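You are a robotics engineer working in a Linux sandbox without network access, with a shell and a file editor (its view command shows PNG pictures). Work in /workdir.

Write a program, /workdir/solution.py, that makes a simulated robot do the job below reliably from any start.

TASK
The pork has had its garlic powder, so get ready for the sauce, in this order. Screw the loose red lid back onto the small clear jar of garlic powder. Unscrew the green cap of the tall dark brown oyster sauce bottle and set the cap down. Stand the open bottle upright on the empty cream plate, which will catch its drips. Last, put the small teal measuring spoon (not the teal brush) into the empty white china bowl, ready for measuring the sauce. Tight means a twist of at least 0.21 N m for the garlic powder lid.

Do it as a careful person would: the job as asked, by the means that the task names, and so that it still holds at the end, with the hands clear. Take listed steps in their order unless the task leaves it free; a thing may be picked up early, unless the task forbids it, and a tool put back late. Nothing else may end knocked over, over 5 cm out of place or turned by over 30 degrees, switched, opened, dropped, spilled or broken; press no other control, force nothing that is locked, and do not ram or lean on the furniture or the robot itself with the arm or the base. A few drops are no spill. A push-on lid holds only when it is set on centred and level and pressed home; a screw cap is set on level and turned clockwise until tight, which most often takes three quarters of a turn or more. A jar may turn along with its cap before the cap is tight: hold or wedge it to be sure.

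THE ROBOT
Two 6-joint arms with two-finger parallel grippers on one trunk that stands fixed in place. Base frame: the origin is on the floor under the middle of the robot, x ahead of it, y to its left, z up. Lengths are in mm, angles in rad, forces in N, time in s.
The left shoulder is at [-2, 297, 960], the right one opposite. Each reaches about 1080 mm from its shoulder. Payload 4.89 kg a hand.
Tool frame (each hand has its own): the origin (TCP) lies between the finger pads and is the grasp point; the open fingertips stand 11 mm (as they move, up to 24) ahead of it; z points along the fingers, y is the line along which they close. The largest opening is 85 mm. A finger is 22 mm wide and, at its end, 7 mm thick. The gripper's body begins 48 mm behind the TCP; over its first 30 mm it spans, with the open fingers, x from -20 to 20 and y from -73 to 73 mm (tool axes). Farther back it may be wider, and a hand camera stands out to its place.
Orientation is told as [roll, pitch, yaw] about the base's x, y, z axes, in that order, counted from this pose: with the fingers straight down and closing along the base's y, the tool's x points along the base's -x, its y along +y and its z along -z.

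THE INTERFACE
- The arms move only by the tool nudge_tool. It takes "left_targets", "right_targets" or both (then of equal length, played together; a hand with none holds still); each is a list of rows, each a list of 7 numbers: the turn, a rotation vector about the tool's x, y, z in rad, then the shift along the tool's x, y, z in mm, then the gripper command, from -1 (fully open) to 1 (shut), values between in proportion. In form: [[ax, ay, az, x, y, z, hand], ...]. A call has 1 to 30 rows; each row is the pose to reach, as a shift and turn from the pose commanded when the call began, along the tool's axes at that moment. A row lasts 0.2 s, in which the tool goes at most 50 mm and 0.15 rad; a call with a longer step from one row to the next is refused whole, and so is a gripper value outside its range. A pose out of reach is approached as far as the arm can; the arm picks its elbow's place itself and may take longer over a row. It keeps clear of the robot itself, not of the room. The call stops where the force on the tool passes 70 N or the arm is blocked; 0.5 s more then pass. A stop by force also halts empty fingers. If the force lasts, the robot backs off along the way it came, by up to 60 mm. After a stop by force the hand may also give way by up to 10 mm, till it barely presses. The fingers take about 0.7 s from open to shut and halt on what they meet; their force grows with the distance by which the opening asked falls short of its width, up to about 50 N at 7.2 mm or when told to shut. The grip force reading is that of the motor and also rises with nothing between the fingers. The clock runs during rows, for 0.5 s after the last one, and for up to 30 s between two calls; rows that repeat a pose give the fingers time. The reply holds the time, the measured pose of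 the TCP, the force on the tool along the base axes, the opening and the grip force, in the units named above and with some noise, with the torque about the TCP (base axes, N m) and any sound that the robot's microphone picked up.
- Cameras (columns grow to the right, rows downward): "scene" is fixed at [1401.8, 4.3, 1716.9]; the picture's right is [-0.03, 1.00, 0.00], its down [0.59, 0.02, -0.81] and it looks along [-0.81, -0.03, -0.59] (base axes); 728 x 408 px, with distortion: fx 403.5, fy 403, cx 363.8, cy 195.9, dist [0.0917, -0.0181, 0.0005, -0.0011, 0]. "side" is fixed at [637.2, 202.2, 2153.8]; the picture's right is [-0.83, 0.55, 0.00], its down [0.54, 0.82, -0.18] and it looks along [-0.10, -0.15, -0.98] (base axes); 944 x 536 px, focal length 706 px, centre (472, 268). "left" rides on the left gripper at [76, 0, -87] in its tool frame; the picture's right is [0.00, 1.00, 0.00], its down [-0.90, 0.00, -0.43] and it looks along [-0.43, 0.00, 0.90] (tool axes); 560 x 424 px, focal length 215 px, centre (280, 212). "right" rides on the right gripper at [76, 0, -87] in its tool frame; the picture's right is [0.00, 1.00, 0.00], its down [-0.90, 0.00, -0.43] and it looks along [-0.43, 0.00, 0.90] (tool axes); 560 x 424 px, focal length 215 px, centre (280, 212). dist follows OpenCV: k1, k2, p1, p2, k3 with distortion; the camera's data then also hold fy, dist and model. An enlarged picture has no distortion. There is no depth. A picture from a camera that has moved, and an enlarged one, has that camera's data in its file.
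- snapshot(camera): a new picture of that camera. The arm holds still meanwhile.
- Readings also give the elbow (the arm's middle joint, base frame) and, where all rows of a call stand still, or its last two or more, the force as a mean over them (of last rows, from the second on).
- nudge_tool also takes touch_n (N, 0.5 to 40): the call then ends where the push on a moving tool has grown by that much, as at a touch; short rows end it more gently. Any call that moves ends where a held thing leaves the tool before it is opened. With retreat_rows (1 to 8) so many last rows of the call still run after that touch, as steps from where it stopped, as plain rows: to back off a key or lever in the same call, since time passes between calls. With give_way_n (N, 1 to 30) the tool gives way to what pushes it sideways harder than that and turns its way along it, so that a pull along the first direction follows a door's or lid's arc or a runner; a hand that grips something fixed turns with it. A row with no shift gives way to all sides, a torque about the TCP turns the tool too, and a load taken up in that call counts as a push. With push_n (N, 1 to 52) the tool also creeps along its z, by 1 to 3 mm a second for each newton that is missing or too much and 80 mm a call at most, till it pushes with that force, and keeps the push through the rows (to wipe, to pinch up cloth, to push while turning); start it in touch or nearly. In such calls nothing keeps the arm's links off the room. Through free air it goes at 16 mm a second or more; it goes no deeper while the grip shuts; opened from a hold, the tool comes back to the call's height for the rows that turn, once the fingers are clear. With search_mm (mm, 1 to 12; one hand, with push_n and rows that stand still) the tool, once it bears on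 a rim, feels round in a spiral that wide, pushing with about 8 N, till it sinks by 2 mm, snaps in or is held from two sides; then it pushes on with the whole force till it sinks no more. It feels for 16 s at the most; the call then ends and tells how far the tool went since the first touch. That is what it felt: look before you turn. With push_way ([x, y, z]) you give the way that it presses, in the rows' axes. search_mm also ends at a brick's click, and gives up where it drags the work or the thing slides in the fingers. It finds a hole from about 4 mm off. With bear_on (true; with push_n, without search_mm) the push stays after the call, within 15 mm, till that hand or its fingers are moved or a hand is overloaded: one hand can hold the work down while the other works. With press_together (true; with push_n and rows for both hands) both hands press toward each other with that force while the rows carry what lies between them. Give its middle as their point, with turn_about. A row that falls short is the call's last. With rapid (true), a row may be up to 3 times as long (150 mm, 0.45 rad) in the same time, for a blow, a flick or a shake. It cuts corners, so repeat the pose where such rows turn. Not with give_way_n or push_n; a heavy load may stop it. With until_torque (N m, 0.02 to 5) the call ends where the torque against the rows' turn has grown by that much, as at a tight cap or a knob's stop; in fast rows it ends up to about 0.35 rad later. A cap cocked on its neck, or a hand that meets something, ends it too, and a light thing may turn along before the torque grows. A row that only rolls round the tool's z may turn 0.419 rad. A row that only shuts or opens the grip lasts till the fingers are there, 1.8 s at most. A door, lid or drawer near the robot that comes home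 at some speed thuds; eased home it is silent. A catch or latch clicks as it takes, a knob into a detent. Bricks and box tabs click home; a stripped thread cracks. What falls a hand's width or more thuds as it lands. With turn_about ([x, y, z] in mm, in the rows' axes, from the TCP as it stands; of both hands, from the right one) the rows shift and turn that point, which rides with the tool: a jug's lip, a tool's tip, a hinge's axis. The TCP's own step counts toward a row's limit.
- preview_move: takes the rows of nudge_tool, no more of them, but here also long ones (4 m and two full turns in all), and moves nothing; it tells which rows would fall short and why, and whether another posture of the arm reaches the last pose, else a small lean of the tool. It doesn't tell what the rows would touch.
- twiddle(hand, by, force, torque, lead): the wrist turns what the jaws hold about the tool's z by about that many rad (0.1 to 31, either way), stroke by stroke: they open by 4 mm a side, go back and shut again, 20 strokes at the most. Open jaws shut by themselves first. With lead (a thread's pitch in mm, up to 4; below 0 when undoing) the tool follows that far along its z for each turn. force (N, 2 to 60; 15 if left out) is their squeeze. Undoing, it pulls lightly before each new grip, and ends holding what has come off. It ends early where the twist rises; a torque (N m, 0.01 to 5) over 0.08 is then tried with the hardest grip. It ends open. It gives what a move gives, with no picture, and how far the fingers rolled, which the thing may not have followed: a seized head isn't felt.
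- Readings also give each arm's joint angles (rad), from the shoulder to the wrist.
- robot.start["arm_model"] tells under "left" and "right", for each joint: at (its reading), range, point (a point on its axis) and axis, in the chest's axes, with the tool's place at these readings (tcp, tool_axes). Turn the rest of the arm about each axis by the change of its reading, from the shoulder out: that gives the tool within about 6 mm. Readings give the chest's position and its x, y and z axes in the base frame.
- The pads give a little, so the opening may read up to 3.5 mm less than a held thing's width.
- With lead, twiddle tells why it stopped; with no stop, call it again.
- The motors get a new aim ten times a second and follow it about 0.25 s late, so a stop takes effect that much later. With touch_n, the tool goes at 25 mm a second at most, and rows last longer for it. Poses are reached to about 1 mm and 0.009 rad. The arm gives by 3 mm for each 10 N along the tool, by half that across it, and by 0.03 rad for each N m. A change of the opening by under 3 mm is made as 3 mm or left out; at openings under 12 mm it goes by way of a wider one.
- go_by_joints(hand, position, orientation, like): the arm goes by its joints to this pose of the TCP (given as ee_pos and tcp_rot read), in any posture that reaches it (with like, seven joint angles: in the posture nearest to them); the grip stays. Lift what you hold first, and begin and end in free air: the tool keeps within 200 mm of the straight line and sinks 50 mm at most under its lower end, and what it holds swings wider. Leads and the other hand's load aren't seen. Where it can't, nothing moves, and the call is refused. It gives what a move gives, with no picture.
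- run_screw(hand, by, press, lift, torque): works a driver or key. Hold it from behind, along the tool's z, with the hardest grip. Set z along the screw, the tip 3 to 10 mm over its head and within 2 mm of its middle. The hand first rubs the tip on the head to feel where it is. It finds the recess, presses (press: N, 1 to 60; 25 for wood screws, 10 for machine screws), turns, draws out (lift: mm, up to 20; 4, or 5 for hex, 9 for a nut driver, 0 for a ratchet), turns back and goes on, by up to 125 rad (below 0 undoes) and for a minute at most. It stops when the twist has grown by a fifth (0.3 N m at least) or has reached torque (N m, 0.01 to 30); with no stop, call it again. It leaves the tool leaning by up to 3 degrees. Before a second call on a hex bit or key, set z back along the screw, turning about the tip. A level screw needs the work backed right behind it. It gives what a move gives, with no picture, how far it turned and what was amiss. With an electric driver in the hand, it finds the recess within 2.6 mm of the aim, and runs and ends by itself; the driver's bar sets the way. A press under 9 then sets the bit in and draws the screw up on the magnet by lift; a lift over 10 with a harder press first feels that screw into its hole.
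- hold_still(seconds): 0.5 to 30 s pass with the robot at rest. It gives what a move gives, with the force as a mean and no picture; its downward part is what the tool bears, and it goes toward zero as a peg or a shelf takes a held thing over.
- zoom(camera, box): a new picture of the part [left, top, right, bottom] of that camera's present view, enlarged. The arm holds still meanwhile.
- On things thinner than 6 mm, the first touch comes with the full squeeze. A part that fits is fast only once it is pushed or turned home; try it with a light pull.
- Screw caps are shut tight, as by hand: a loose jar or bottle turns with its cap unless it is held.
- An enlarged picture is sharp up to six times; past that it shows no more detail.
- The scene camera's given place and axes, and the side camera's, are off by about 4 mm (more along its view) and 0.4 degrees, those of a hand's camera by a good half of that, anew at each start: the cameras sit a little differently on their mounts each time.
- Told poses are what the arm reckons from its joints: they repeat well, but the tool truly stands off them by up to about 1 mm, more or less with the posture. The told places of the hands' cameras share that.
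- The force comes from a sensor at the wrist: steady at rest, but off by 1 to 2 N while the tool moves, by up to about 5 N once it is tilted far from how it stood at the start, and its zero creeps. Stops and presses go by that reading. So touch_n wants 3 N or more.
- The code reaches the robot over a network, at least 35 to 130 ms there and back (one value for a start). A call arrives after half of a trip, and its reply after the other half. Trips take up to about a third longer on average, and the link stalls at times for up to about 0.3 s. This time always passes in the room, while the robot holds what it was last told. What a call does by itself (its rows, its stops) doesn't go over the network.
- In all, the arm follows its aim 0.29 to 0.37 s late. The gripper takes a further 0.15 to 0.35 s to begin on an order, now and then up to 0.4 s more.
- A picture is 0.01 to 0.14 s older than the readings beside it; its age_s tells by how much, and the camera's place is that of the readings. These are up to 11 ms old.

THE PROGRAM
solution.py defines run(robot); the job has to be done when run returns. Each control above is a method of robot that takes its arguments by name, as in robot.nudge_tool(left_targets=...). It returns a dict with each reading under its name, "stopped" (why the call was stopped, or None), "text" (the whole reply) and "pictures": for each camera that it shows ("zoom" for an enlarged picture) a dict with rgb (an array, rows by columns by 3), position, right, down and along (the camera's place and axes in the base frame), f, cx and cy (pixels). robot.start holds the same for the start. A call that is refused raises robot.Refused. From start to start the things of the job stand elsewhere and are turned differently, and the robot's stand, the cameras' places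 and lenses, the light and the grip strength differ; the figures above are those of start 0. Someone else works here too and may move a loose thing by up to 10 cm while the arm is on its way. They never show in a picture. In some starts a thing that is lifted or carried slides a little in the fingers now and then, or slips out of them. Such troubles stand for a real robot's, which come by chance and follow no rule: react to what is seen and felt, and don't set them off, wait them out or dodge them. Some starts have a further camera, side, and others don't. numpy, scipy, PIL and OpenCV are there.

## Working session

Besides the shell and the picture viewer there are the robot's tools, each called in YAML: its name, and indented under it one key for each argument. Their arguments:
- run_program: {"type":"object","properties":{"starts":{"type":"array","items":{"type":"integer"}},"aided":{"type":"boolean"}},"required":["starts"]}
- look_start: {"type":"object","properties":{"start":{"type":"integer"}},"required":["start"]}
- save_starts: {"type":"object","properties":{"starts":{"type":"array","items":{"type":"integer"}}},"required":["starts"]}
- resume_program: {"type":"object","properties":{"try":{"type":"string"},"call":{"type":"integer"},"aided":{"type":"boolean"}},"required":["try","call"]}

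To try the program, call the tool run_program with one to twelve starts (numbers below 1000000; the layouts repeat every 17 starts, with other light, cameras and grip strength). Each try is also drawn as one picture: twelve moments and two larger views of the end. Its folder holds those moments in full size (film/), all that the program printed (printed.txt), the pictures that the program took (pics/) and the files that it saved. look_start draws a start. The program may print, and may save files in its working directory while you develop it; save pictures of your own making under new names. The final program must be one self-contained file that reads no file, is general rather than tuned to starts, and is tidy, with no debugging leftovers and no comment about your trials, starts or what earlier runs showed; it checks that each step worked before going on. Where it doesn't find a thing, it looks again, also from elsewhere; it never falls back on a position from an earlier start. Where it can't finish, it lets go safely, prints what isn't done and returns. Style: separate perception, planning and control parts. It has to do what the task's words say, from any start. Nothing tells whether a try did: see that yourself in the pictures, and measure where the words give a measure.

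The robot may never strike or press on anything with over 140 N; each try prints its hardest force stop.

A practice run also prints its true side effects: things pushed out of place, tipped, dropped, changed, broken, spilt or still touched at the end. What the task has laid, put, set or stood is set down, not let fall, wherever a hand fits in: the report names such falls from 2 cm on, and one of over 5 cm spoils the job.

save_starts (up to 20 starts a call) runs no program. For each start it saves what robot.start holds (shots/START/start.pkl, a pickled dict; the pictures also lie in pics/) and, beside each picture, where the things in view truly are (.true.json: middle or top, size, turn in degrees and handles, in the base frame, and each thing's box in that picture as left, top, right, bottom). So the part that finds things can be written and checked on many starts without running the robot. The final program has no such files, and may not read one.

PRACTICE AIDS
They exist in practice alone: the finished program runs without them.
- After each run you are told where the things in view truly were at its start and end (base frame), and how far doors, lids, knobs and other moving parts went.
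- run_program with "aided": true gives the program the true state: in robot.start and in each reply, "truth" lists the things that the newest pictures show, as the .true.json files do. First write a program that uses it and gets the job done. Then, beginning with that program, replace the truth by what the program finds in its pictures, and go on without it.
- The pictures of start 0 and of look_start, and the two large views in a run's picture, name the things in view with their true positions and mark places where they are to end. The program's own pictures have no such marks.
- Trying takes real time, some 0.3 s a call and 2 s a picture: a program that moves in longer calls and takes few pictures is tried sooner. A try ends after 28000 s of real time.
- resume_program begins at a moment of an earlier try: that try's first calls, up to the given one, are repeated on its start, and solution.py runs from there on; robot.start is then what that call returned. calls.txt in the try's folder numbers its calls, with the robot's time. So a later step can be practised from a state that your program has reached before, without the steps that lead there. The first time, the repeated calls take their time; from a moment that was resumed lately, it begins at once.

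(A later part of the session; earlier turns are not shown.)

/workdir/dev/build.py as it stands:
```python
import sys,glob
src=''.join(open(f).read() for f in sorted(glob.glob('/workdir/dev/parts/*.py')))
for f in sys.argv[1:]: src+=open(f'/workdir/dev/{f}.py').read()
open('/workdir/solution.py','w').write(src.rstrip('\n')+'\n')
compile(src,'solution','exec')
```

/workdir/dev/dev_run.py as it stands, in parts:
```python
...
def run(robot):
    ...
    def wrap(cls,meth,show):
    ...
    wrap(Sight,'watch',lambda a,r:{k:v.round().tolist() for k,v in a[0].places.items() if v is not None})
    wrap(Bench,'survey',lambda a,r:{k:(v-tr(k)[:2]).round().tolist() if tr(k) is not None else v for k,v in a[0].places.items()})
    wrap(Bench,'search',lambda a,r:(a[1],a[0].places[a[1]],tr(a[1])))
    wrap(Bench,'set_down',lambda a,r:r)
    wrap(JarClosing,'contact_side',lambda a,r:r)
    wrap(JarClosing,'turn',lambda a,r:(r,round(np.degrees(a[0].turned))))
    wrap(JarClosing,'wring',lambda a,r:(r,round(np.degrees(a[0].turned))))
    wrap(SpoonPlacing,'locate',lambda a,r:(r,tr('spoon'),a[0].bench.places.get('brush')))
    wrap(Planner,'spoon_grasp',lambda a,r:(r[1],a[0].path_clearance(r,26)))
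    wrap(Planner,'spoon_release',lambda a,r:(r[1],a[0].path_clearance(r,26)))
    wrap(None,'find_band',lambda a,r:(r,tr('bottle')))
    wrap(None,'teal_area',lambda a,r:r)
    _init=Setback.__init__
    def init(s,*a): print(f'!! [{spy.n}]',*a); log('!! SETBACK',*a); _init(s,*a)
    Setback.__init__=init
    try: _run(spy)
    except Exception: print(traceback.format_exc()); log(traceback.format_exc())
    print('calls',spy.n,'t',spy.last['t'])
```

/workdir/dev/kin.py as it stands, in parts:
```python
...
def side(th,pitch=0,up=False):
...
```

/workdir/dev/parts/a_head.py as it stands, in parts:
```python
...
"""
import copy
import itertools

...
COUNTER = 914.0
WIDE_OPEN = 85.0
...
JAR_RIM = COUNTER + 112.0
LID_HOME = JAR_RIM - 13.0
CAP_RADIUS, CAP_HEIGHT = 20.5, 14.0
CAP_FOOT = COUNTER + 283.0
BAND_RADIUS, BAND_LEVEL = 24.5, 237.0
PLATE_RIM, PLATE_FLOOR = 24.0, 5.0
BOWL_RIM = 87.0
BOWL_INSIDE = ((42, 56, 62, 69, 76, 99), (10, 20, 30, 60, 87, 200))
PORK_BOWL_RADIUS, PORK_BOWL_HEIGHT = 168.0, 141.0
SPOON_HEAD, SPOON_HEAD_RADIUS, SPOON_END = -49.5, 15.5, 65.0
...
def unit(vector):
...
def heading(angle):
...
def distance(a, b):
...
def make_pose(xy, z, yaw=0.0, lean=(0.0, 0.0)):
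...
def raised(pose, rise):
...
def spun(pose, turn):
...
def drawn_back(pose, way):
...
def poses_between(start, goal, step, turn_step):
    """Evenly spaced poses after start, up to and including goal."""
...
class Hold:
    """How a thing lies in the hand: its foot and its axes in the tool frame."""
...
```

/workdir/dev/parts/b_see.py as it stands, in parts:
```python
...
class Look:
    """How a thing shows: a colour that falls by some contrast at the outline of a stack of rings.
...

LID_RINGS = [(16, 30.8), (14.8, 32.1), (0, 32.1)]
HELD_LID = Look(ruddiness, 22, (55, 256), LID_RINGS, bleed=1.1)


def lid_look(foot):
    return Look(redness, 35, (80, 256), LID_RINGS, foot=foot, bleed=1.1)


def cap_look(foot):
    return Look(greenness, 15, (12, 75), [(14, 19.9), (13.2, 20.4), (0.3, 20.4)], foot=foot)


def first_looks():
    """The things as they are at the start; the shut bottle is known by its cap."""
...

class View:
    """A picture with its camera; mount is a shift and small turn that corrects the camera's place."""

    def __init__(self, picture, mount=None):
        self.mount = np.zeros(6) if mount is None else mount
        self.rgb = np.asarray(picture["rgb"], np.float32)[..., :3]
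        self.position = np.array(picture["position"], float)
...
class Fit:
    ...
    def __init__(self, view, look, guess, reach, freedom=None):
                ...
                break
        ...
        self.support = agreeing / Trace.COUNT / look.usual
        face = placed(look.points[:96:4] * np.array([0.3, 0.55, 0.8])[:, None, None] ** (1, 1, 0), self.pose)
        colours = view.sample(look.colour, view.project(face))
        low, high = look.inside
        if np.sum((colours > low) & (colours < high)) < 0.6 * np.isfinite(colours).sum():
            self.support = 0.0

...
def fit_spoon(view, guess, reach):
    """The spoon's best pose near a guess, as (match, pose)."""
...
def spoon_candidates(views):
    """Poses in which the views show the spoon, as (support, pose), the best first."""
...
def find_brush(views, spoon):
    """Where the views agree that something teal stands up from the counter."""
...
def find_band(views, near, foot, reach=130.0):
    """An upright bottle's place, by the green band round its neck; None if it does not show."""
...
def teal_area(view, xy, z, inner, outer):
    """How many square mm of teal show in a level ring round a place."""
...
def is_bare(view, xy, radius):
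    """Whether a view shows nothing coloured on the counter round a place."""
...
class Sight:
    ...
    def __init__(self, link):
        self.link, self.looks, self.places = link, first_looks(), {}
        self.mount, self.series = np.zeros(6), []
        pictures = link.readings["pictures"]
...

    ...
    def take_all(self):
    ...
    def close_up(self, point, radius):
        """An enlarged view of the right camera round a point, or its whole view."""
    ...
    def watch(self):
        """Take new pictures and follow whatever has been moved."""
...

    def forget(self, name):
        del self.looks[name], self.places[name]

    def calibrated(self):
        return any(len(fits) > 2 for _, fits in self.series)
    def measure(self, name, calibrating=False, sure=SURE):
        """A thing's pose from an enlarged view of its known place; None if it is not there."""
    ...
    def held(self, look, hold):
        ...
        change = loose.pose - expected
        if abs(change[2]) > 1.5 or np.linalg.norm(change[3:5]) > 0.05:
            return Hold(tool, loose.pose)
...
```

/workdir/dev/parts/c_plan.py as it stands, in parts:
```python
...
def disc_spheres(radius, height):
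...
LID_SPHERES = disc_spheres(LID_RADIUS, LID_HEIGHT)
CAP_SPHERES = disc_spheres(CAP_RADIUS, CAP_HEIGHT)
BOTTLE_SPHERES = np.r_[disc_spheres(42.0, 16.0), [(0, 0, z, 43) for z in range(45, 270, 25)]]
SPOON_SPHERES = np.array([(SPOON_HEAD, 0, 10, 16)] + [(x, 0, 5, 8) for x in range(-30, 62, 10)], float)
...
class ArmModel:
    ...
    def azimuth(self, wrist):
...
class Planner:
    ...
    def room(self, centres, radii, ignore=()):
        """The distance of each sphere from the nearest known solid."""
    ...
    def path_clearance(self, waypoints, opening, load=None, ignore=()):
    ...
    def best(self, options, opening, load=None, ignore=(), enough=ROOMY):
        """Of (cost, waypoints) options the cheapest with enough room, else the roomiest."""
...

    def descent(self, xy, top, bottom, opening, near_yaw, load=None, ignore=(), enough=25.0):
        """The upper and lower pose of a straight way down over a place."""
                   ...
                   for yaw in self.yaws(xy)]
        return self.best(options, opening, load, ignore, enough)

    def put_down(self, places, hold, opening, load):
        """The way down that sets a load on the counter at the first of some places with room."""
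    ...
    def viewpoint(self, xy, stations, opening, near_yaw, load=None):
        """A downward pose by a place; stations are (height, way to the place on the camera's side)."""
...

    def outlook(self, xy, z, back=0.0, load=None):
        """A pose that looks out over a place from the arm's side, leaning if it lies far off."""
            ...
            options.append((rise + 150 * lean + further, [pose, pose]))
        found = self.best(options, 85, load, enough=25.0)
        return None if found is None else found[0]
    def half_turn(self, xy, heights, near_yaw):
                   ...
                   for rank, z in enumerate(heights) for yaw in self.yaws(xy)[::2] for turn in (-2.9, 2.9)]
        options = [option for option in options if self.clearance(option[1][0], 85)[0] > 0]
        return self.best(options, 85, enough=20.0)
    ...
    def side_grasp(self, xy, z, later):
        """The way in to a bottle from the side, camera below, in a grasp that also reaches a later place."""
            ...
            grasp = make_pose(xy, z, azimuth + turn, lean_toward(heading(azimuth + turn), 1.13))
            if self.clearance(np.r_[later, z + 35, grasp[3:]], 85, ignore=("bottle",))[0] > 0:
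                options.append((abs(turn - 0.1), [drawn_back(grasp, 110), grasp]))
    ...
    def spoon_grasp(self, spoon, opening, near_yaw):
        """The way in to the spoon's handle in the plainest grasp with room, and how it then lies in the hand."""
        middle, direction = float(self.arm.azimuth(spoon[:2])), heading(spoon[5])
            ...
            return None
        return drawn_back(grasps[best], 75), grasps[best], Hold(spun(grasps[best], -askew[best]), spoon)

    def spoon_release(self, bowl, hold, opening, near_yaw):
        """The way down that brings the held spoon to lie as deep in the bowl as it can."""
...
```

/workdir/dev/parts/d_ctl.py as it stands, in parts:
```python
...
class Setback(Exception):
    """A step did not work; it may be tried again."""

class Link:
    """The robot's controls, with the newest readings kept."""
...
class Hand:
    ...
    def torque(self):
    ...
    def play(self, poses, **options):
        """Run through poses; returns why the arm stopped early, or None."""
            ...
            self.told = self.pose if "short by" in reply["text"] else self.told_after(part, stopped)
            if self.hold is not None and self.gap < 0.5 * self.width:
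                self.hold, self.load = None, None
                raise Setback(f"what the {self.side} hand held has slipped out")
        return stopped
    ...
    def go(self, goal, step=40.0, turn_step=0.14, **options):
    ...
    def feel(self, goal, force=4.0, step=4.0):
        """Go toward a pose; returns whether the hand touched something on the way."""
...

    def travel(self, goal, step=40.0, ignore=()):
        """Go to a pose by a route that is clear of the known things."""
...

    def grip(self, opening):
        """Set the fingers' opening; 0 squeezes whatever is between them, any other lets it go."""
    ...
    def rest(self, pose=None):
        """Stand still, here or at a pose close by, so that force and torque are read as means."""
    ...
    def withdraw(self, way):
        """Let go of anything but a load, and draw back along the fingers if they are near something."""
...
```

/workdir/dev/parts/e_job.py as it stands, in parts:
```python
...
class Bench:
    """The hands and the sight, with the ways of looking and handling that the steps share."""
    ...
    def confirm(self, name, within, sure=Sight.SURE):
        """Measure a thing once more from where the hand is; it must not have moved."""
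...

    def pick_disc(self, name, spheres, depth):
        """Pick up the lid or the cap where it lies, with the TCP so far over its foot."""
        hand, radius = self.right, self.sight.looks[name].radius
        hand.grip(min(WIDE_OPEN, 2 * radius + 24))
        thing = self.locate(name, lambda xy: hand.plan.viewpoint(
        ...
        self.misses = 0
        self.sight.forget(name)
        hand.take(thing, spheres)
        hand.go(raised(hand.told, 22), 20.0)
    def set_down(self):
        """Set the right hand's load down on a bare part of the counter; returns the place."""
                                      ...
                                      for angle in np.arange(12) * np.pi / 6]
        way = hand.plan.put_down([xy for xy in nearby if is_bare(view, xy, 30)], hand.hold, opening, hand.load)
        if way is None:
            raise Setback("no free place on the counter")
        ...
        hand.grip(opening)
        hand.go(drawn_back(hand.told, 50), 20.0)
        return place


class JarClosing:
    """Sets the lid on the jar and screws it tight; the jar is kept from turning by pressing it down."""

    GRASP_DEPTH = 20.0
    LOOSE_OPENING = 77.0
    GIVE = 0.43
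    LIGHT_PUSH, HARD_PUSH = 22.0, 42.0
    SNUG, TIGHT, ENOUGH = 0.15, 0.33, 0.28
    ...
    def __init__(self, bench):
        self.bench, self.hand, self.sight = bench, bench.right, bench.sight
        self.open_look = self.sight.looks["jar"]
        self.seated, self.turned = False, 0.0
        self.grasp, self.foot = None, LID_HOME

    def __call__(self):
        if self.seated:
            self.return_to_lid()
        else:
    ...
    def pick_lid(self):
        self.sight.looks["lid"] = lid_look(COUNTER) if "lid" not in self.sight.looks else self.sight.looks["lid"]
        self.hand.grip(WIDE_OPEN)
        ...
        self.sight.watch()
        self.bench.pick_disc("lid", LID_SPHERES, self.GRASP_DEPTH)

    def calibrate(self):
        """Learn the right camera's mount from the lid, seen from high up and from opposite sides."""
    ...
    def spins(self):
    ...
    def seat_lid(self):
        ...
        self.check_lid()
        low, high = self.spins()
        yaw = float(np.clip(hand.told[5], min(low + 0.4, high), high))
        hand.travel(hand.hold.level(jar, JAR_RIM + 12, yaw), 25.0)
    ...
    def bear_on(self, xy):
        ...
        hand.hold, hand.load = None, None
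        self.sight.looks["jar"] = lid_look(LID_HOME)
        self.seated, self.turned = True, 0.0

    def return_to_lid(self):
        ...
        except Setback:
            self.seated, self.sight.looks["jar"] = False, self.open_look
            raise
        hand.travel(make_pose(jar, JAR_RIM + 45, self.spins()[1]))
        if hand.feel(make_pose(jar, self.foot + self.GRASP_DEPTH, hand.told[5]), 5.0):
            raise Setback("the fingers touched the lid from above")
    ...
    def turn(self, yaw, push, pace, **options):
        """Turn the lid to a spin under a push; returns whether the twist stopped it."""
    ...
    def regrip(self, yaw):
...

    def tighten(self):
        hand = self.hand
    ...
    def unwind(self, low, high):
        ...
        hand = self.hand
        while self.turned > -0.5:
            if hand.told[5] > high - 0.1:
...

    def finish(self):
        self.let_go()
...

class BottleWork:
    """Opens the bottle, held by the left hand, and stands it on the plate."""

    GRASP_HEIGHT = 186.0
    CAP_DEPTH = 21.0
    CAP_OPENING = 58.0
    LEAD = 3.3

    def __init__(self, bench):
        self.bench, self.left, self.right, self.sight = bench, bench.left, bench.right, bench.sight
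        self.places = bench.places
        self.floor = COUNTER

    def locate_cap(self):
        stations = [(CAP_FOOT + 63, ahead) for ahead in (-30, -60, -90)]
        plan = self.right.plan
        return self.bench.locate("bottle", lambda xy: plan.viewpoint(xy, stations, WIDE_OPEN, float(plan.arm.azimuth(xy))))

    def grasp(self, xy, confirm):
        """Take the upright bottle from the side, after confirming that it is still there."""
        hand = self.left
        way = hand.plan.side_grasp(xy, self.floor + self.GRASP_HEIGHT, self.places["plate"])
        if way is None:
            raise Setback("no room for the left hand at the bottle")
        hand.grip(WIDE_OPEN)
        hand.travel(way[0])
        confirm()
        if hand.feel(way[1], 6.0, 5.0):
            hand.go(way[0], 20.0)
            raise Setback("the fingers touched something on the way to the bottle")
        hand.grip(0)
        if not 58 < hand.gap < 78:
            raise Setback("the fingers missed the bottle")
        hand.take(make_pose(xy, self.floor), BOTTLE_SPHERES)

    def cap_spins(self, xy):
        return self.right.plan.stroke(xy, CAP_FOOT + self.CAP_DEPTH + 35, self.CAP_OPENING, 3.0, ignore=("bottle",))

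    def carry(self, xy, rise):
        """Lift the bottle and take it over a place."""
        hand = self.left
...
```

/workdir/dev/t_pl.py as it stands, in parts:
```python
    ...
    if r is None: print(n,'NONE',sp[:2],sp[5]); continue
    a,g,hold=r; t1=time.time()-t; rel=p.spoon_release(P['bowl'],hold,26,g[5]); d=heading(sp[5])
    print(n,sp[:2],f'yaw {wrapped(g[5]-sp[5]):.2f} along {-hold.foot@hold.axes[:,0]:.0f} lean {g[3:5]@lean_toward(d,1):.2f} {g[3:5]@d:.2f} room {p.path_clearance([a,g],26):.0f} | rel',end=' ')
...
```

```bash
cd /workdir/dev && python3 - <<'E'
p='parts/b_see.py'; s=open(p).read()
i=s.index("LID_RINGS = "); j=s.index("class View:")
s=s[:i]+'''LID_RINGS = [(16, 30.8), (14.8, 32.1), (0, 32.1)]
CAP_RINGS = [(14, 19.9), (13.2, 20.4), (0.3, 20.4)]
LOOSE_LID = Look(redness, 35, (80, 256), LID_RINGS, bleed=1.1)
HELD_LID = Look(ruddiness, 22, (55, 256), LID_RINGS, bleed=2.0)
SHUT_JAR = Look(redness, 35, (80, 256), LID_RINGS, foot=LID_HOME, bleed=1.1)
OPEN_JAR = Look(whiteness, 40, (50, 256), [(83.4, 33.0), (112, 26.0), (3, 33.0)], squareness=3.17)
LOOSE_CAP = Look(greenness, 15, (12, 75), CAP_RINGS)
SHUT_BOTTLE = Look(greenness, 15, (12, 75), CAP_RINGS, foot=CAP_FOOT)
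PLATE = Look(whiteness, 45, (110, 256), [(20, 100.3), (0, 60.0)])
BOWL = Look(whiteness, 35, (90, 256), [(87, 81.8), (60, 75.3), (30, 68.2), (0, 42.0)], usual=0.7)


'''+s[j:]
s=s.replace("np.array([0.3, 0.55, 0.8])","np.array([0.45, 0.65, 0.85])").replace("< 0.6 * np.isfinite(colours).sum()","< 0.5 * np.isfinite(colours).sum()")
s=s.replace('''        self.link, self.looks, self.places = link, first_looks(), {}
''','''        self.link, self.places = link, {}
        self.looks = {"lid": LOOSE_LID, "bottle": SHUT_BOTTLE, "jar": OPEN_JAR, "plate": PLATE, "bowl": BOWL}
''')
s=s.replace("if abs(change[2]) > 1.5 or","if abs(change[2]) > 2.5 or")
open(p,'w').write(s)

p='parts/a_head.py'; s=open(p).read()
s=s.replace('''BAND_RADIUS, BAND_LEVEL = 24.5, 237.0
PLATE_RIM, PLATE_FLOOR = 24.0, 5.0
''','''BAND_RADIUS, BAND_LEVEL = 24.5, 237.0
BOTTLE_RADIUS = 42.0
BOTTLE_TAPER = ((40.0, 55.0, 68.3, 78.0), (268.0, 224.0, 186.0, 158.0))  # widths, and their heights
PLATE_RADIUS, PLATE_RIM, PLATE_FLOOR, PLATE_FLOOR_RADIUS = 100.0, 24.0, 5.0, 62.0
''').replace('''BOWL_INSIDE = ((42, 56, 62, 69, 76, 99), (10, 20, 30, 60, 87, 200))
''','''BOWL_INSIDE = ((42, 56, 62, 69, 76, 99), (10, 20, 30, 60, 87, 200))  # radii, and their heights
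''')
open(p,'w').write(s)

p='parts/c_plan.py'; s=open(p).read()
s=s.replace("np.r_[disc_spheres(42.0, 16.0), [(0, 0, z, 43) for z in range(45, 270, 25)]]","np.r_[disc_spheres(BOTTLE_RADIUS, 16.0), [(0, 0, z, BOTTLE_RADIUS + 1) for z in range(45, 270, 25)]]")
s=s.replace("def descent(self, xy, top, bottom, opening, near_yaw, load=None, ignore=(), enough=25.0):","def descent(self, xy, top, bottom, opening, near_yaw):").replace('''        return self.best(options, opening, load, ignore, enough)

    def put_down''','''        return self.best(options, opening, enough=25.0)

    def put_down''')
s=s.replace("def outlook(self, xy, z, back=0.0, load=None):","def outlook(self, xy, z, back=0.0):").replace("self.best(options, 85, load, enough=25.0)","self.best(options, WIDE_OPEN, enough=25.0)")
s=s.replace("option[1][0], 85)","option[1][0], WIDE_OPEN)").replace("(options, 85,","(options, WIDE_OPEN,").replace("grasp[3:]], 85,","grasp[3:]], WIDE_OPEN,")
open(p,'w').write(s)

p='parts/d_ctl.py'; s=open(p).read()
s=s.replace('''class Link:''','''class Slip(Setback):
    """What a hand held has slipped out of its fingers."""


class Link:''')
s=s.replace('''            if self.hold is not None and self.gap < 0.5 * self.width:
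                self.hold, self.load = None, None
                raise Setback(f"what''','''            if "left the tool" in str(stopped) or (self.hold is not None and self.gap < 0.5 * self.width):
                self.hold, self.load = None, None
                raise Slip(f"what''')
i=s.index("    def travel("); j=s.index("    def grip(")
s=s[:i]+'''    def way_to(self, goal, step, ignore=()):
        """Poses a step apart along a route that is clear of the known things."""
        if goal is None:
            raise Setback(f"no pose with room for the {self.side} hand")
        route = self.plan.route(self.told, goal, self.gap, self.load, ignore)
        if route is None:
            raise Setback(f"no clear way for the {self.side} hand")
        return [pose for a, b in zip([self.told] + route, route) if np.abs(b - a).max() > 1e-6
                for pose in poses_between(a, b, step, 0.14)]

    def travel(self, goal, step=40.0):
        poses = self.way_to(goal, step)
        stopped = self.play(poses) if poses else None
        if stopped or np.linalg.norm(self.pose[:3] - goal[:3]) > 15:
            self.told = self.pose
            raise Setback(f"the {self.side} hand did not get to its pose: {stopped}")

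'''+s[j:]
open(p,'w').write(s)

p='parts/e_job.py'; s=open(p).read()
def rep(a,b,c=1):
    global s
    assert s.count(a)>=1,a
    s=s.replace(a,b)
rep('''    def pick_disc(self, name, spheres, depth):
        """Pick up the lid or the cap where it lies, with the TCP so far over its foot."""
        hand, radius = self.right, self.sight.looks[name].radius
''','''    def pick_disc(self, name, spheres, depth):
        """Pick up the lid or the cap where it lies, with the TCP so far over its foot."""
        hand, radius = self.right, self.sight.looks[name].radius
''')
rep('''        way = hand.plan.put_down([xy for xy in nearby if is_bare(view, xy, 30)], hand.hold, opening, hand.load)
''','''        if "cap" in self.places:
            nearby = [xy for xy in nearby if distance(xy, self.places["cap"]) > 100]
        way = hand.plan.put_down([xy for xy in nearby if is_bare(view, xy, 30)], hand.hold, opening, hand.load)
''')
rep('''        hand.go(drawn_back(hand.told, 50), 20.0)
        return place
''','''        hand.go(drawn_back(hand.told, 50), 20.0)
        return place

    def empty_hand(self):
        self.right.withdraw(50.0)
        if self.right.hold is not None:
            self.set_down()

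    def stand_clear(self):
        self.right.travel(self.LOOKOUTS[0])
''')
rep('''        self.open_look = self.sight.looks["jar"]
        self.seated, self.turned = False, 0.0
        self.grasp, self.foot = None, LID_HOME
''','''        self.grasp, self.foot, self.span, self.turned = None, LID_HOME, None, 0.0
''')
rep("        if self.seated:\n",'        if self.sight.looks["jar"] is SHUT_JAR:\n')
rep('''lid_look(COUNTER) if "lid" not in self.sight.looks else self.sight.looks["lid"]''','LOOSE_LID')
rep('''        low, high = self.spins()
        yaw = float''','''        low, high = self.span = self.spins()
        yaw = float''')
rep('''        self.sight.looks["jar"] = lid_look(LID_HOME)
        self.seated, self.turned = True, 0.0
''','''        self.sight.looks["jar"], self.turned = SHUT_JAR, 0.0
''')
rep('''self.seated, self.sight.looks["jar"] = False, self.open_look''','''self.sight.looks["jar"] = OPEN_JAR''')
rep('''        hand.travel(make_pose(jar, JAR_RIM + 45, self.spins()[1]))
''','''        self.span = self.spins()
        hand.travel(make_pose(jar, JAR_RIM + 45, self.span[1]))
''')
i=s.index("    def tighten(self):"); j=s.index("        while self.turned > -0.5:")
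s=s[:i]+'''    def run_on(self):
        """Turn the lid, stroke by stroke under a light push, till it is snug."""
        low, high = self.span
        while self.turned < 4 * np.pi:
            if self.hand.told[5] < low + min(0.4, (high - low) / 2):
                self.regrip(high)
            if self.turn(low, self.LIGHT_PUSH, 0.1, until_torque=self.SNUG):
                return

    def wring(self, push):
        """Turn on slowly under a hard push; returns whether the twist shows that the lid is tight."""
        low, high = self.span
        self.regrip(min(max(self.hand.told[5], low + 0.7), high))
        self.hand.rest()
        idle = self.hand.torque[2]
        stopped = self.turn(max(low, self.hand.told[5] - 0.7), push, 0.04, until_torque=self.TIGHT)
        return stopped or self.hand.torque[2] - idle > self.ENOUGH

    def tighten(self):
        self.run_on()
        if self.turned < self.LEAST_TURN:
            self.unwind()
            raise Setback("the lid went on cocked")
        if not any(self.wring(self.HARD_PUSH + more) for more in (0, 3, 6, 9)):
            raise Setback("the lid does not get tight")
        self.let_go()
        self.hand.go(raised(self.hand.told, 45), 20.0)
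        self.bench.confirm("jar", 10.0)

    def unwind(self):
        """Turn the lid back off its thread and lift it."""
        hand, (low, high) = self.hand, self.span
'''+s[j:]
i=s.index("    def finish(self):"); j=s.index("class BottleWork:")
s=s[:i].rstrip()+"\n\n\n"
s+='''class BottleWork:
    """Opens the bottle, held by the left hand, and stands it on the plate."""

    GRASP_HEIGHT = 186.0
    CAP_DEPTH = 21.0
    CAP_OPENING = 58.0
    LEAD = 3.3

    def __init__(self, bench):
        self.bench, self.left, self.right, self.sight = bench, bench.left, bench.right, bench.sight
        self.places = bench.places
        self.floor, self.loosened = COUNTER, False

    def cap_viewpoint(self, xy):
        plan, stations = self.right.plan, [(CAP_FOOT + 63, ahead) for ahead in (-30, -60, -90)]
        return plan.viewpoint(xy, stations, WIDE_OPEN, float(plan.arm.azimuth(xy)))

    def cap_spins(self, xy):
        return self.right.plan.stroke(xy, CAP_FOOT + self.CAP_DEPTH + 35, self.CAP_OPENING, 3.0, ignore=("bottle",))

    def approach(self):
        """Bring the open left hand up to the bottle; returns the pose that grasps it from the side."""
        hand = self.left
        way = hand.plan.side_grasp(self.places["bottle"], self.floor + self.GRASP_HEIGHT, self.places["plate"])
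        if way is None:
            raise Setback("no room for the left hand at the bottle")
        hand.grip(WIDE_OPEN)
        hand.travel(way[0])
        return way[1]

    def take(self, grasp):
        hand = self.left
        if hand.feel(grasp, 6.0, 5.0):
            raise Setback("the fingers touched something on the way to the bottle")
        hand.grip(0)
        if not 58 < hand.gap < 78:
            raise Setback("the fingers missed the bottle")
        self.note_hold()

    def grip_height(self):
        """How far up the tapering bottle the fingers are, by the gap between them."""
        return float(np.interp(self.left.gap, *BOTTLE_TAPER))

    def note_hold(self):
        hand = self.left
        self.places["bottle"] = hand.told[:2].copy()
        hand.take(make_pose(hand.pose, hand.pose[2] - self.grip_height()), BOTTLE_SPHERES)

    def over(self, floor):
        """The left hand's pose that has the bottle's foot at a height."""
        return raised(self.left.told, floor + self.grip_height() - self.left.told[2])

    @contextlib.contextmanager
    def catching(self):
        """Take hold again of a bottle that slips down between the fingers."""
        try:
            yield
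        except Slip:
            hand = self.left
            hand.rest()
            self.places["bottle"] = hand.told[:2].copy()
            out = distance(hand.told, self.places["plate"])
            self.floor = COUNTER + (PLATE_FLOOR if out < PLATE_RADIUS else 0.0)
            if hand.gap < 35:
                raise
            if PLATE_FLOOR_RADIUS - BOTTLE_RADIUS < out < PLATE_RADIUS + BOTTLE_RADIUS:
                self.note_hold()
            else:
                hand.grip(WIDE_OPEN)
                self.take(raised(hand.told, self.floor + self.GRASP_HEIGHT - hand.told[2]))
            raise

    def carry(self, xy, rise):
        """Take the bottle over a place in short legs, lifting it further wherever it slides in the fingers."""
        hand = self.left
        for _ in range(2):
            hand.go(self.over(COUNTER + rise), 12.0)
        self.note_hold()
        height = self.grip_height()
        for pose in hand.way_to(np.r_[xy, hand.told[2:]], 70.0, ignore=("bottle", "plate")):
            if hand.go(raised(pose, self.grip_height() - height), 18.0):
                raise Setback("the left hand was stopped with the bottle")
            self.note_hold()

    def lower(self, floor):
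        """Lower the bottle till it stands and bears its own weight."""
        hand = self.left
        if not hand.feel(self.over(floor - 14), 5.0, 3.0):
            raise Setback("the bottle did not come to stand")
        hand.go(raised(hand.told, -3))
        self.floor = floor

    def release(self):
        self.left.grip(WIDE_OPEN)
        self.left.go(drawn_back(self.left.told, 115), 20.0)

    def bring_in_reach(self):
        """Shift the bottle toward the free place if the right hand cannot get at its cap."""
        here = self.places["bottle"]
        if self.cap_spins(here) is not None:
            return
        places = [here + way * heading(angle) for way in range(20, 200, 15) for angle in np.arange(24) * np.pi / 12]
        toward = unit(self.bench.free_place - here)
        for xy in places:
            centres = BOTTLE_SPHERES[:, :3] + np.r_[xy, COUNTER]
            if (unit(xy - here) @ toward > 0.5 and self.cap_spins(xy + 8 * unit(here - xy)) is not None
                    and self.left.plan.room(centres, BOTTLE_SPHERES[:, 3], ("bottle",)).min() > 18):
                with self.catching():
                    self.carry(xy, 14.0)
                    return self.lower(COUNTER)
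        raise Setback("the cap is out of the right hand's reach")

    def unscrew(self):
        self.right.grip(WIDE_OPEN)
        if self.left.hold is None:
            self.sight.watch()
            self.bench.locate("bottle", self.cap_viewpoint)
            grasp = self.approach()
            self.bench.confirm("bottle", 4.0)
            self.take(grasp)
        self.bring_in_reach()
        self.right.travel(self.cap_viewpoint(self.places["bottle"]))
        cap = self.sight.measure("bottle")
        if cap is not None:
            self.twist_off(cap)
        elif not self.loosened:
            raise Setback("the cap does not show on the bottle")
        del self.sight.looks["bottle"]

    def twist_off(self, cap):
        """Turn the cap back, stroke by stroke, till it lifts off without a pull."""
        hand, span = self.right, self.cap_spins(cap[:2])
        if span is None:
            raise Setback("no room to turn the cap")
        grasp, stroke = make_pose(cap, CAP_FOOT + self.CAP_DEPTH, span[0]), span[1] - span[0]
        hand.travel(raised(grasp, 35))
        hand.grip(self.CAP_OPENING)
        if hand.feel(grasp, 6.0):
            raise Setback("the fingers touched the cap from above")
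        for _ in range(int(4 * np.pi / stroke) + 1):
            hand.grip(0)
            if abs(hand.gap - 2 * CAP_RADIUS) > 6:
                raise Setback("the fingers missed the cap")
            self.loosened = True
            if hand.go(raised(spun(grasp, stroke), self.LEAD * stroke / (2 * np.pi)), turn_step=0.12):
                raise Setback("the hand was stopped at the cap")
            if not hand.feel(raised(hand.told, 24), 6.0, 3.0) and hand.gap > CAP_RADIUS:
                return hand.take(make_pose(hand.pose, hand.pose[2] - self.CAP_DEPTH), CAP_SPHERES)
            hand.grip(self.CAP_OPENING)
            grasp[2] = min(grasp[2] + 1.0, CAP_FOOT + self.CAP_DEPTH + 2)
            hand.go(grasp)
        raise Setback("the cap does not come off")

    def set_cap_down(self):
        bench = self.bench
        self.sight.looks["cap"] = LOOSE_CAP
        if self.right.hold is None:
            bench.pick_disc("cap", CAP_SPHERES, self.CAP_DEPTH + 3)
        self.places["cap"] = bench.set_down()
        self.right.grip(WIDE_OPEN)
        bench.confirm("cap", 25.0)

    def find_open_bottle(self):
        """Look for the open bottle from the lookouts and note its place."""
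        for lookout in self.bench.LOOKOUTS[::-1]:
            self.right.travel(lookout)
            xy = find_band(self.sight.take_all(), self.places["bottle"], self.floor)
            if xy is not None:
                self.places["bottle"] = xy
                return
        raise Setback("the open bottle does not show upright")

    def stand_on_plate(self):
        bench = self.bench
        if self.left.hold is None:
            self.find_open_bottle()
            self.take(self.approach())
        plate = bench.locate("plate", lambda xy: self.right.plan.outlook(xy, 1300, 270))
        with self.catching():
            self.carry(plate[:2], PLATE_RIM + 16)
            bench.confirm("plate", 10.0, 0.35)
            self.lower(COUNTER + PLATE_FLOOR)
        self.release()
        bottle = find_band(self.sight.watch(), plate[:2], self.floor)
        if bottle is None or distance(bottle, self.places["plate"]) > 24:
            raise Setback("the bottle does not show on the plate")
        self.left.travel(bench.PARK)

    def let_go(self):
        """Stand the bottle where it is, if it is held, and take the left hand away."""
        if self.left.hold is not None:
            self.lower(COUNTER)
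            self.release()
        self.left.travel(self.bench.PARK)


class SpoonPlacing:
    """Puts the measuring spoon into the bowl."""

    OPENING = 26.0

    def __init__(self, bench):
        self.bench, self.hand, self.sight = bench, bench.right, bench.sight
        self.lifted = False

    def __call__(self):
        if self.hand.hold is None:
            if self.lifted and self.lies_in_bowl():
                return
            self.pick(self.locate())
        self.put()
        if not self.lies_in_bowl():
            raise Setback("the spoon does not show in the bowl")

    def locate(self):
        """The spoon's pose, looked for where the overviews showed it, then in new ones."""
        bench, hand = self.bench, self.hand
        hand.grip(WIDE_OPEN)
        views = self.sight.take_all() if self.lifted else self.sight.overviews
        for lookout in bench.LOOKOUTS[2::-1]:
            for _, guess in spoon_candidates(views)[:2]:
                outlook = hand.plan.outlook(guess[:2], 1110)
                if outlook is None:
                    continue
                hand.travel(outlook)
                fresh = self.sight.watch()
                for _, near in spoon_candidates(fresh[:1])[:1]:
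                    match, spoon = fit_spoon(self.sight.close_up(near[:3], 90), near, 9.0)
                    if match > 0.4:
                        bench.places["brush"] = find_brush(self.sight.overviews[:3] + fresh, spoon)
                        return spoon
            hand.travel(lookout)
            views = self.sight.take_all()
        raise Setback("the spoon is nowhere to be seen")

    def pick(self, spoon):
        hand = self.hand
        way = hand.plan.spoon_grasp(spoon, self.OPENING, hand.told[5])
        if way is None:
            raise Setback("no room for the hand at the spoon")
        upper, grasp, askew = way
        hand.grip(self.OPENING)
        hand.travel(upper)
        match, again = fit_spoon(self.sight.close_up(spoon[:3], 90), spoon, 9.0)
        if match < 0.2 or distance(again, spoon) > 8:
            raise Setback("the spoon is no longer where it was")
        hand.go(drawn_back(grasp, 30))
        hand.feel(drawn_back(grasp, -10), 4.0, 3.0)
        hand.grip(0)
        if not 4 < hand.gap < 17:
            raise Setback("the fingers missed the spoon")
        hand.take(spun(spoon, askew), SPOON_SPHERES)
        self.lifted = True
        hand.go(upper, 15.0)

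    def way_in(self, bowl):
        way = self.hand.plan.spoon_release(bowl[:2], self.hand.hold, self.OPENING, self.hand.told[5])
        if way is None:
            raise Setback("no room for the hand in the bowl")
        return way

    def put(self):
        hand = self.hand
        upper, lower = self.way_in(self.bench.locate("bowl", lambda xy: self.way_in(xy)[0]))
        hand.travel(upper, 25.0)
        if hand.feel(raised(lower, -10), 3.0, 3.0) and hand.pose[2] > lower[2] + 25:
            hand.go(upper, 20.0)
            raise Setback("the spoon touched something above its place in the bowl")
        hand.grip(self.OPENING)
        hand.go(raised(upper, 25), 20.0)

    def lies_in_bowl(self):
        hand = self.hand
        hand.grip(WIDE_OPEN)
        bowl = self.bench.locate("bowl", lambda xy: hand.plan.outlook(xy, 1150))
        return teal_area(self.sight.take("right"), bowl[:2], COUNTER + 40, 0, 80) > 600


def attempt(bench, step, tries=6):
    """Do a step, backing off and trying again after a setback; returns the last setback if all tries fail."""
    for count in range(tries):
        try:
            if count:
                bench.right.withdraw(50.0)
                if bench.left.hold is None:
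                    bench.left.withdraw(110.0)
            step()
            return None
        except Setback as setback:
            trouble = setback
    return trouble


def run(robot):
    bench = Bench(robot)
    bottle = BottleWork(bench)
    steps = [("finding the things", bench.survey),
             ("screwing the lid onto the garlic powder jar", JarClosing(bench)),
             ("unscrewing the oyster sauce cap", bottle.unscrew),
             ("setting the cap down", bottle.set_cap_down),
             ("standing the bottle on the plate", bottle.stand_on_plate),
             ("putting the spoon into the bowl", SpoonPlacing(bench))]
    for index, (_, step) in enumerate(steps):
        trouble = attempt(bench, step)
        if trouble is not None:
            print(f"Not done: {'; '.join(name for name, _ in steps[index:])} ({trouble}).")
            attempt(bench, bench.empty_hand, 2)
            attempt(bench, bottle.let_go, 2)
            break
    attempt(bench, bench.stand_clear, 2)
'''
rep("        self.sight.forget(name)\n","        del self.places[name]\n")
rep('''        self.bench.pick_disc("lid", LID_SPHERES, self.GRASP_DEPTH)
''','''        self.bench.pick_disc("lid", LID_SPHERES, self.GRASP_DEPTH)
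        del self.sight.looks["lid"]
''')
open(p,'w').write(s)

p='parts/b_see.py'; s=open(p).read()
rep('''    def forget(self, name):
        del self.looks[name], self.places[name]

''','')
open(p,'w').write(s)
p='parts/a_head.py'; s=open(p).read()
rep("import copy\n","import contextlib\nimport copy\n")
open(p,'w').write(s)
p='parts/c_plan.py'; s=open(p).read()
rep("Hold(spun(grasps[best], -askew[best]), spoon)","askew[best]")
rep("and how it then lies in the hand.","and by how much it turns the spoon.")
open(p,'w').write(s)
p='dev_run.py'; s=open(p).read()
rep("lambda a,r:(r[1],a[0].path_clearance(r,26)))\n    wrap(Planner,'spoon_release'","lambda a,r:(r[1],r[2],a[0].path_clearance(r[:2],26)))\n    wrap(Planner,'spoon_release'")
open(p,'w').write(s)
E
sed -i 's/a,g,hold=r;/a,g,ask=r; hold=Hold(g,spun(sp,ask));/' t_pl.py; cat t_coarse.py; grep -n "first_looks\|lid_look\|cap_look" *.py parts/*.py; python3 -m pyflakes --version
```

```text
from env import *
for r in RUNS:
    S=load(r); T=S[-1]['truth']
    V=[view(s) for s in S if (s['tag'] in('survey','park')) or (s['tag']=='start' and s['cam'] in('left','right'))]
    t=time.time(); out=[]
    for k,look in LOOKS.items():
        c=candidates(look,V); tr=np.array(T[TN[k]]['centre'][:2])
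        out.append(k+' '+' '.join(f'{s:.2f}@{distance(p,tr):.0f}' for s,p in c[:3]))
    print(r[-2:],' | '.join(out),f'{time.time()-t:.1f}s')
t_held.py:9:            f=Fit(v,lid_look(914),e,10.,np.array([20,20,6,.15,.15,0])); im=draw(f); im[v.hidden>0]//=2; ims.append(im); print(f.support,Hold(t,f.pose).foot)
python3.13: No module named pyflakes
```

```bash
cd /workdir/dev && sed -i 's/LOOKS.items()/{"lid": LOOSE_LID, "bottle": SHUT_BOTTLE, "jar": OPEN_JAR, "plate": PLATE, "bowl": BOWL}.items()/' t_coarse.py && python3 t_coarse.py && cd .. && python3 dev/build.py hooks dev_run
```

```text
17 lid 1.67@6 | bottle 2.97@1 0.20@233 0.16@283 | jar 2.42@2 0.22@350 | plate 3.70@1 0.31@404 0.18@602 | bowl 2.58@2 0.51@335 0.44@251 4.3s
18 lid 2.96@3 | bottle 3.75@4 0.27@424 0.18@263 | jar 3.65@2 0.21@13 0.11@293 | plate 4.45@6 0.14@418 0.14@579 | bowl 3.93@7 0.61@342 0.52@240 3.4s
19 lid 3.08@2 | bottle 2.45@1 0.26@463 0.22@223 | jar 3.60@2 0.36@288 0.34@255 | plate 4.03@1 0.14@573 0.10@569 | bowl 3.63@2 0.47@216 0.40@260 3.5s
20 lid 3.37@5 | bottle 3.86@1 0.18@77 0.16@459 | jar 4.31@2 0.15@480 | plate 4.45@0 0.27@404 0.17@595 | bowl 3.69@3 0.44@335 0.42@246 3.4s
21 lid 2.54@7 | bottle 3.89@1 0.44@107 0.37@495 | jar 3.24@3 0.39@338 0.10@286 | plate 4.31@2 0.21@333 0.13@415 | bowl 2.99@4 0.49@207 0.48@364 3.5s
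22 lid 2.70@1 | bottle 4.21@2 0.20@103 | jar 3.61@1 0.25@239 0.22@247 | plate 4.12@1 0.15@411 0.14@607 | bowl 3.50@3 0.61@341 0.42@205 3.2s
23 lid 2.23@3 | bottle 2.99@1 0.73@492 0.21@222 | jar 3.78@0 0.30@358 0.11@32 | plate 4.45@2 0.12@593 0.10@404 | bowl 3.32@2 0.59@270 0.51@259 3.9s
24 lid 2.33@5 | bottle 2.42@7 0.16@573 | jar 3.42@4 0.41@365 0.21@306 | plate 3.20@5 0.14@533 0.11@419 | bowl 3.77@6 0.52@395 0.40@276 4.9s
25 lid 2.24@4 | bottle 4.09@3 0.60@393 0.30@335 | jar 2.74@5 0.12@276 | plate 4.45@5 0.17@406 | bowl 3.51@4 0.65@341 0.49@260 3.8s
```

run_program:
  starts: [18,23,24,25,26,29]
  aided: true

```text
start 18: the program ran to its end; ended at 215 s after 126 calls; force stops 0; side effects: none; picture: runs/017_start18/film.png
truly, at the start (base frame, mm): garlic powder jar middle [435.0, -115.0, 970.0], turned 105.0 degrees; oyster sauce bottle middle [432.0, 15.0, 1061.0], turned 94.0 degrees; flowered plate middle [700.0, 180.0, 926.0], turned 90.0 degrees; teal measuring spoon middle [788.0, -177.0, 917.0], turned 3.0 degrees; white bowl middle [775.0, -40.0, 957.0], turned 90.0 degrees; oyster sauce cap middle [432.0, 15.0, 1204.0], turned 94.0 degrees
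truly, at the end (base frame, mm): garlic powder jar middle [434.0, -115.0, 970.0], turned 108.0 degrees; oyster sauce bottle middle [701.0, 181.0, 1066.0], turned 95.0 degrees; flowered plate middle [700.0, 180.0, 926.0], turned 90.0 degrees; teal measuring spoon middle [773.0, -43.0, 948.0], turned -5.0 degrees; white bowl middle [774.0, -40.0, 957.0], turned 91.0 degrees; garlic powder lid middle [434.0, -115.0, 1021.0], turned -46.0 degrees; oyster sauce cap middle [610.0, -57.0, 921.0], turned -23.0 degrees; frosted glass bowl middle [574.0, -380.0, 992.0], turned 90.0 degrees
truly, parts that move: kitchen scale tare button slides from 0 (shut) to 2 (open) mm: -0 at the start, -0 to -0 on the way, -0 at the end
calls 126 t 214.5

start 23: the program ran to its end; ended at 225 s after 131 calls; force stops 0; side effects: none; picture: runs/017_start23/film.png
truly, at the start (base frame, mm): garlic powder jar middle [456.0, 60.0, 970.0], turned -146.0 degrees; oyster sauce bottle middle [570.0, 90.0, 1061.0], turned 90.0 degrees; flowered plate middle [750.0, 230.0, 926.0], turned 90.0 degrees; teal measuring spoon middle [809.0, -294.0, 917.0], turned -93.0 degrees; white bowl middle [825.0, 10.0, 957.0], turned 90.0 degrees; oyster sauce cap middle [570.0, 90.0, 1204.0], turned 90.0 degrees
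truly, at the end (base frame, mm): garlic powder jar middle [456.0, 60.0, 970.0], turned -145.0 degrees; oyster sauce bottle middle [760.0, 227.0, 1066.0], turned 94.0 degrees; flowered plate middle [750.0, 230.0, 926.0], turned 90.0 degrees; teal measuring spoon middle [806.0, 4.0, 951.0], turned 12.0 degrees; white bowl middle [822.0, 10.0, 957.0], turned 91.0 degrees; garlic powder lid middle [456.0, 60.0, 1021.0], turned -104.0 degrees; frosted glass bowl middle [624.0, -330.0, 992.0], turned 90.0 degrees; oyster sauce cap middle [671.0, -9.0, 921.0], turned -25.0 degrees; cutting board middle [566.0, -322.0, 922.0], turned 99.0 degrees
truly, parts that move: kitchen scale tare button slides from 0 (shut) to 2 (open) mm: -0 at the start, -0 to -0 on the way, -0 at the end
calls 131 t 225.0

start 24: the program ran to its end; ended at 248 s after 147 calls; force stops 0; side effects: none; picture: runs/017_start24/film.png
truly, at the start (base frame, mm): garlic powder jar middle [494.0, -41.0, 970.0], turned -134.0 degrees; oyster sauce bottle middle [618.0, 68.0, 1061.0], turned 139.0 degrees; flowered plate middle [800.0, 180.0, 926.0], turned 90.0 degrees; teal measuring spoon middle [925.0, -284.0, 917.0], turned 96.0 degrees; white bowl middle [875.0, -40.0, 957.0], turned 90.0 degrees; oyster sauce cap middle [618.0, 68.0, 1204.0], turned 139.0 degrees
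truly, at the end (base frame, mm): garlic powder jar middle [494.0, -39.0, 970.0], turned -132.0 degrees; oyster sauce bottle middle [807.0, 176.0, 1066.0], turned 139.0 degrees; flowered plate middle [800.0, 180.0, 926.0], turned 90.0 degrees; teal measuring spoon middle [875.0, -39.0, 947.0], turned 168.0 degrees; white bowl middle [875.0, -40.0, 957.0], turned 90.0 degrees; garlic powder lid middle [494.0, -39.0, 1021.0], turned -96.0 degrees; oyster sauce cap middle [713.0, -61.0, 921.0], turned 26.0 degrees; frosted glass bowl middle [674.0, -380.0, 992.0], turned 90.0 degrees
truly, parts that move: kitchen scale tare button slides from 0 (shut) to 2 (open) mm: -0 at the start, -0 to -0 on the way, -0 at the end
!! [51] the jar is no longer where it was
calls 147 t 247.6

start 25: the program ran to its end; ended at 209 s after 125 calls; force stops 0; side effects: none; picture: runs/017_start25/film.png
truly, at the start (base frame, mm): garlic powder jar middle [540.0, -65.0, 970.0], turned 131.0 degrees; oyster sauce bottle middle [496.0, 53.0, 1061.0], turned 82.0 degrees; flowered plate middle [750.0, 180.0, 926.0], turned 90.0 degrees; teal measuring spoon middle [809.0, -388.0, 917.0], turned -105.0 degrees; white bowl middle [825.0, -40.0, 957.0], turned 90.0 degrees; oyster sauce cap middle [496.0, 53.0, 1204.0], turned 82.0 degrees
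truly, at the end (base frame, mm): garlic powder jar middle [539.0, -64.0, 970.0], turned 134.0 degrees; oyster sauce bottle middle [765.0, 175.0, 1066.0], turned 82.0 degrees; flowered plate middle [750.0, 180.0, 926.0], turned 90.0 degrees; teal measuring spoon middle [810.0, -32.0, 955.0], turned 5.0 degrees; white bowl middle [825.0, -40.0, 957.0], turned 90.0 degrees; garlic powder lid middle [539.0, -64.0, 1021.0], turned -70.0 degrees; oyster sauce cap middle [660.0, -57.0, 921.0], turned -13.0 degrees; frosted glass bowl middle [624.0, -380.0, 992.0], turned 90.0 degrees
truly, parts that move: kitchen scale tare button slides from 0 (shut) to 2 (open) mm: -0 at the start, -0 to -0 on the way, -0 at the end
calls 125 t 209.0

start 26: the program ran to its end; ended at 226 s after 132 calls; force stops 0; side effects: none; picture: runs/017_start26/film.png
truly, at the start (base frame, mm): garlic powder jar middle [505.0, -6.0, 970.0], turned -9.0 degrees; oyster sauce bottle middle [545.0, 97.0, 1061.0], turned -12.0 degrees; flowered plate middle [750.0, 230.0, 926.0], turned 90.0 degrees; teal measuring spoon middle [813.0, -224.0, 917.0], turned -84.0 degrees; white bowl middle [825.0, 10.0, 957.0], turned 90.0 degrees; oyster sauce cap middle [545.0, 97.0, 1204.0], turned -12.0 degrees
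truly, at the end (base frame, mm): garlic powder jar middle [506.0, -6.0, 970.0], turned -7.0 degrees; oyster sauce bottle middle [762.0, 227.0, 1066.0], turned -12.0 degrees; flowered plate middle [750.0, 230.0, 926.0], turned 90.0 degrees; teal measuring spoon middle [813.0, 12.0, 953.0], turned -12.0 degrees; white bowl middle [825.0, 10.0, 957.0], turned 90.0 degrees; garlic powder lid middle [506.0, -6.0, 1021.0], turned -66.0 degrees; frosted glass bowl middle [624.0, -330.0, 992.0], turned 90.0 degrees; oyster sauce cap middle [663.0, -7.0, 921.0], turned -130.0 degrees; cutting board middle [566.0, -322.0, 922.0], turned 99.0 degrees
truly, parts that move: kitchen scale tare button slides from 0 (shut) to 2 (open) mm: -0 at the start, -0 to -0 on the way, -0 at the end
calls 132 t 226.2

start 29: the program ran to its end; ended at 261 s after 157 calls; force stops 0; side effects: none; picture: runs/017_start29/film.png
truly, at the start (base frame, mm): garlic powder jar middle [435.0, -65.0, 970.0], turned 105.0 degrees; oyster sauce bottle middle [468.0, 50.0, 1061.0], turned 34.0 degrees; flowered plate middle [700.0, 230.0, 926.0], turned 90.0 degrees; teal measuring spoon middle [763.0, -263.0, 917.0], turned -75.0 degrees; white bowl middle [775.0, 10.0, 957.0], turned 90.0 degrees; oyster sauce cap middle [468.0, 50.0, 1204.0], turned 34.0 degrees; frosted glass bowl middle [574.0, -330.0, 992.0], turned 90.0 degrees
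truly, at the end (base frame, mm): garlic powder jar middle [434.0, -64.0, 970.0], turned 108.0 degrees; oyster sauce bottle middle [701.0, 230.0, 1066.0], turned 33.0 degrees; flowered plate middle [700.0, 230.0, 926.0], turned 90.0 degrees; teal measuring spoon middle [765.0, 29.0, 956.0], turned -22.0 degrees; white bowl middle [775.0, 10.0, 957.0], turned 90.0 degrees; garlic powder lid middle [434.0, -64.0, 1021.0], turned -38.0 degrees; frosted glass bowl middle [574.0, -330.0, 992.0], turned 90.0 degrees; oyster sauce cap middle [614.0, -8.0, 921.0], turned -80.0 degrees; cutting board middle [516.0, -322.0, 922.0], turned 99.0 degrees
truly, parts that move: kitchen scale tare button slides from 0 (shut) to 2 (open) mm: -0 at the start, -0 to -0 on the way, -0 at the end
calls 157 t 260.5
```

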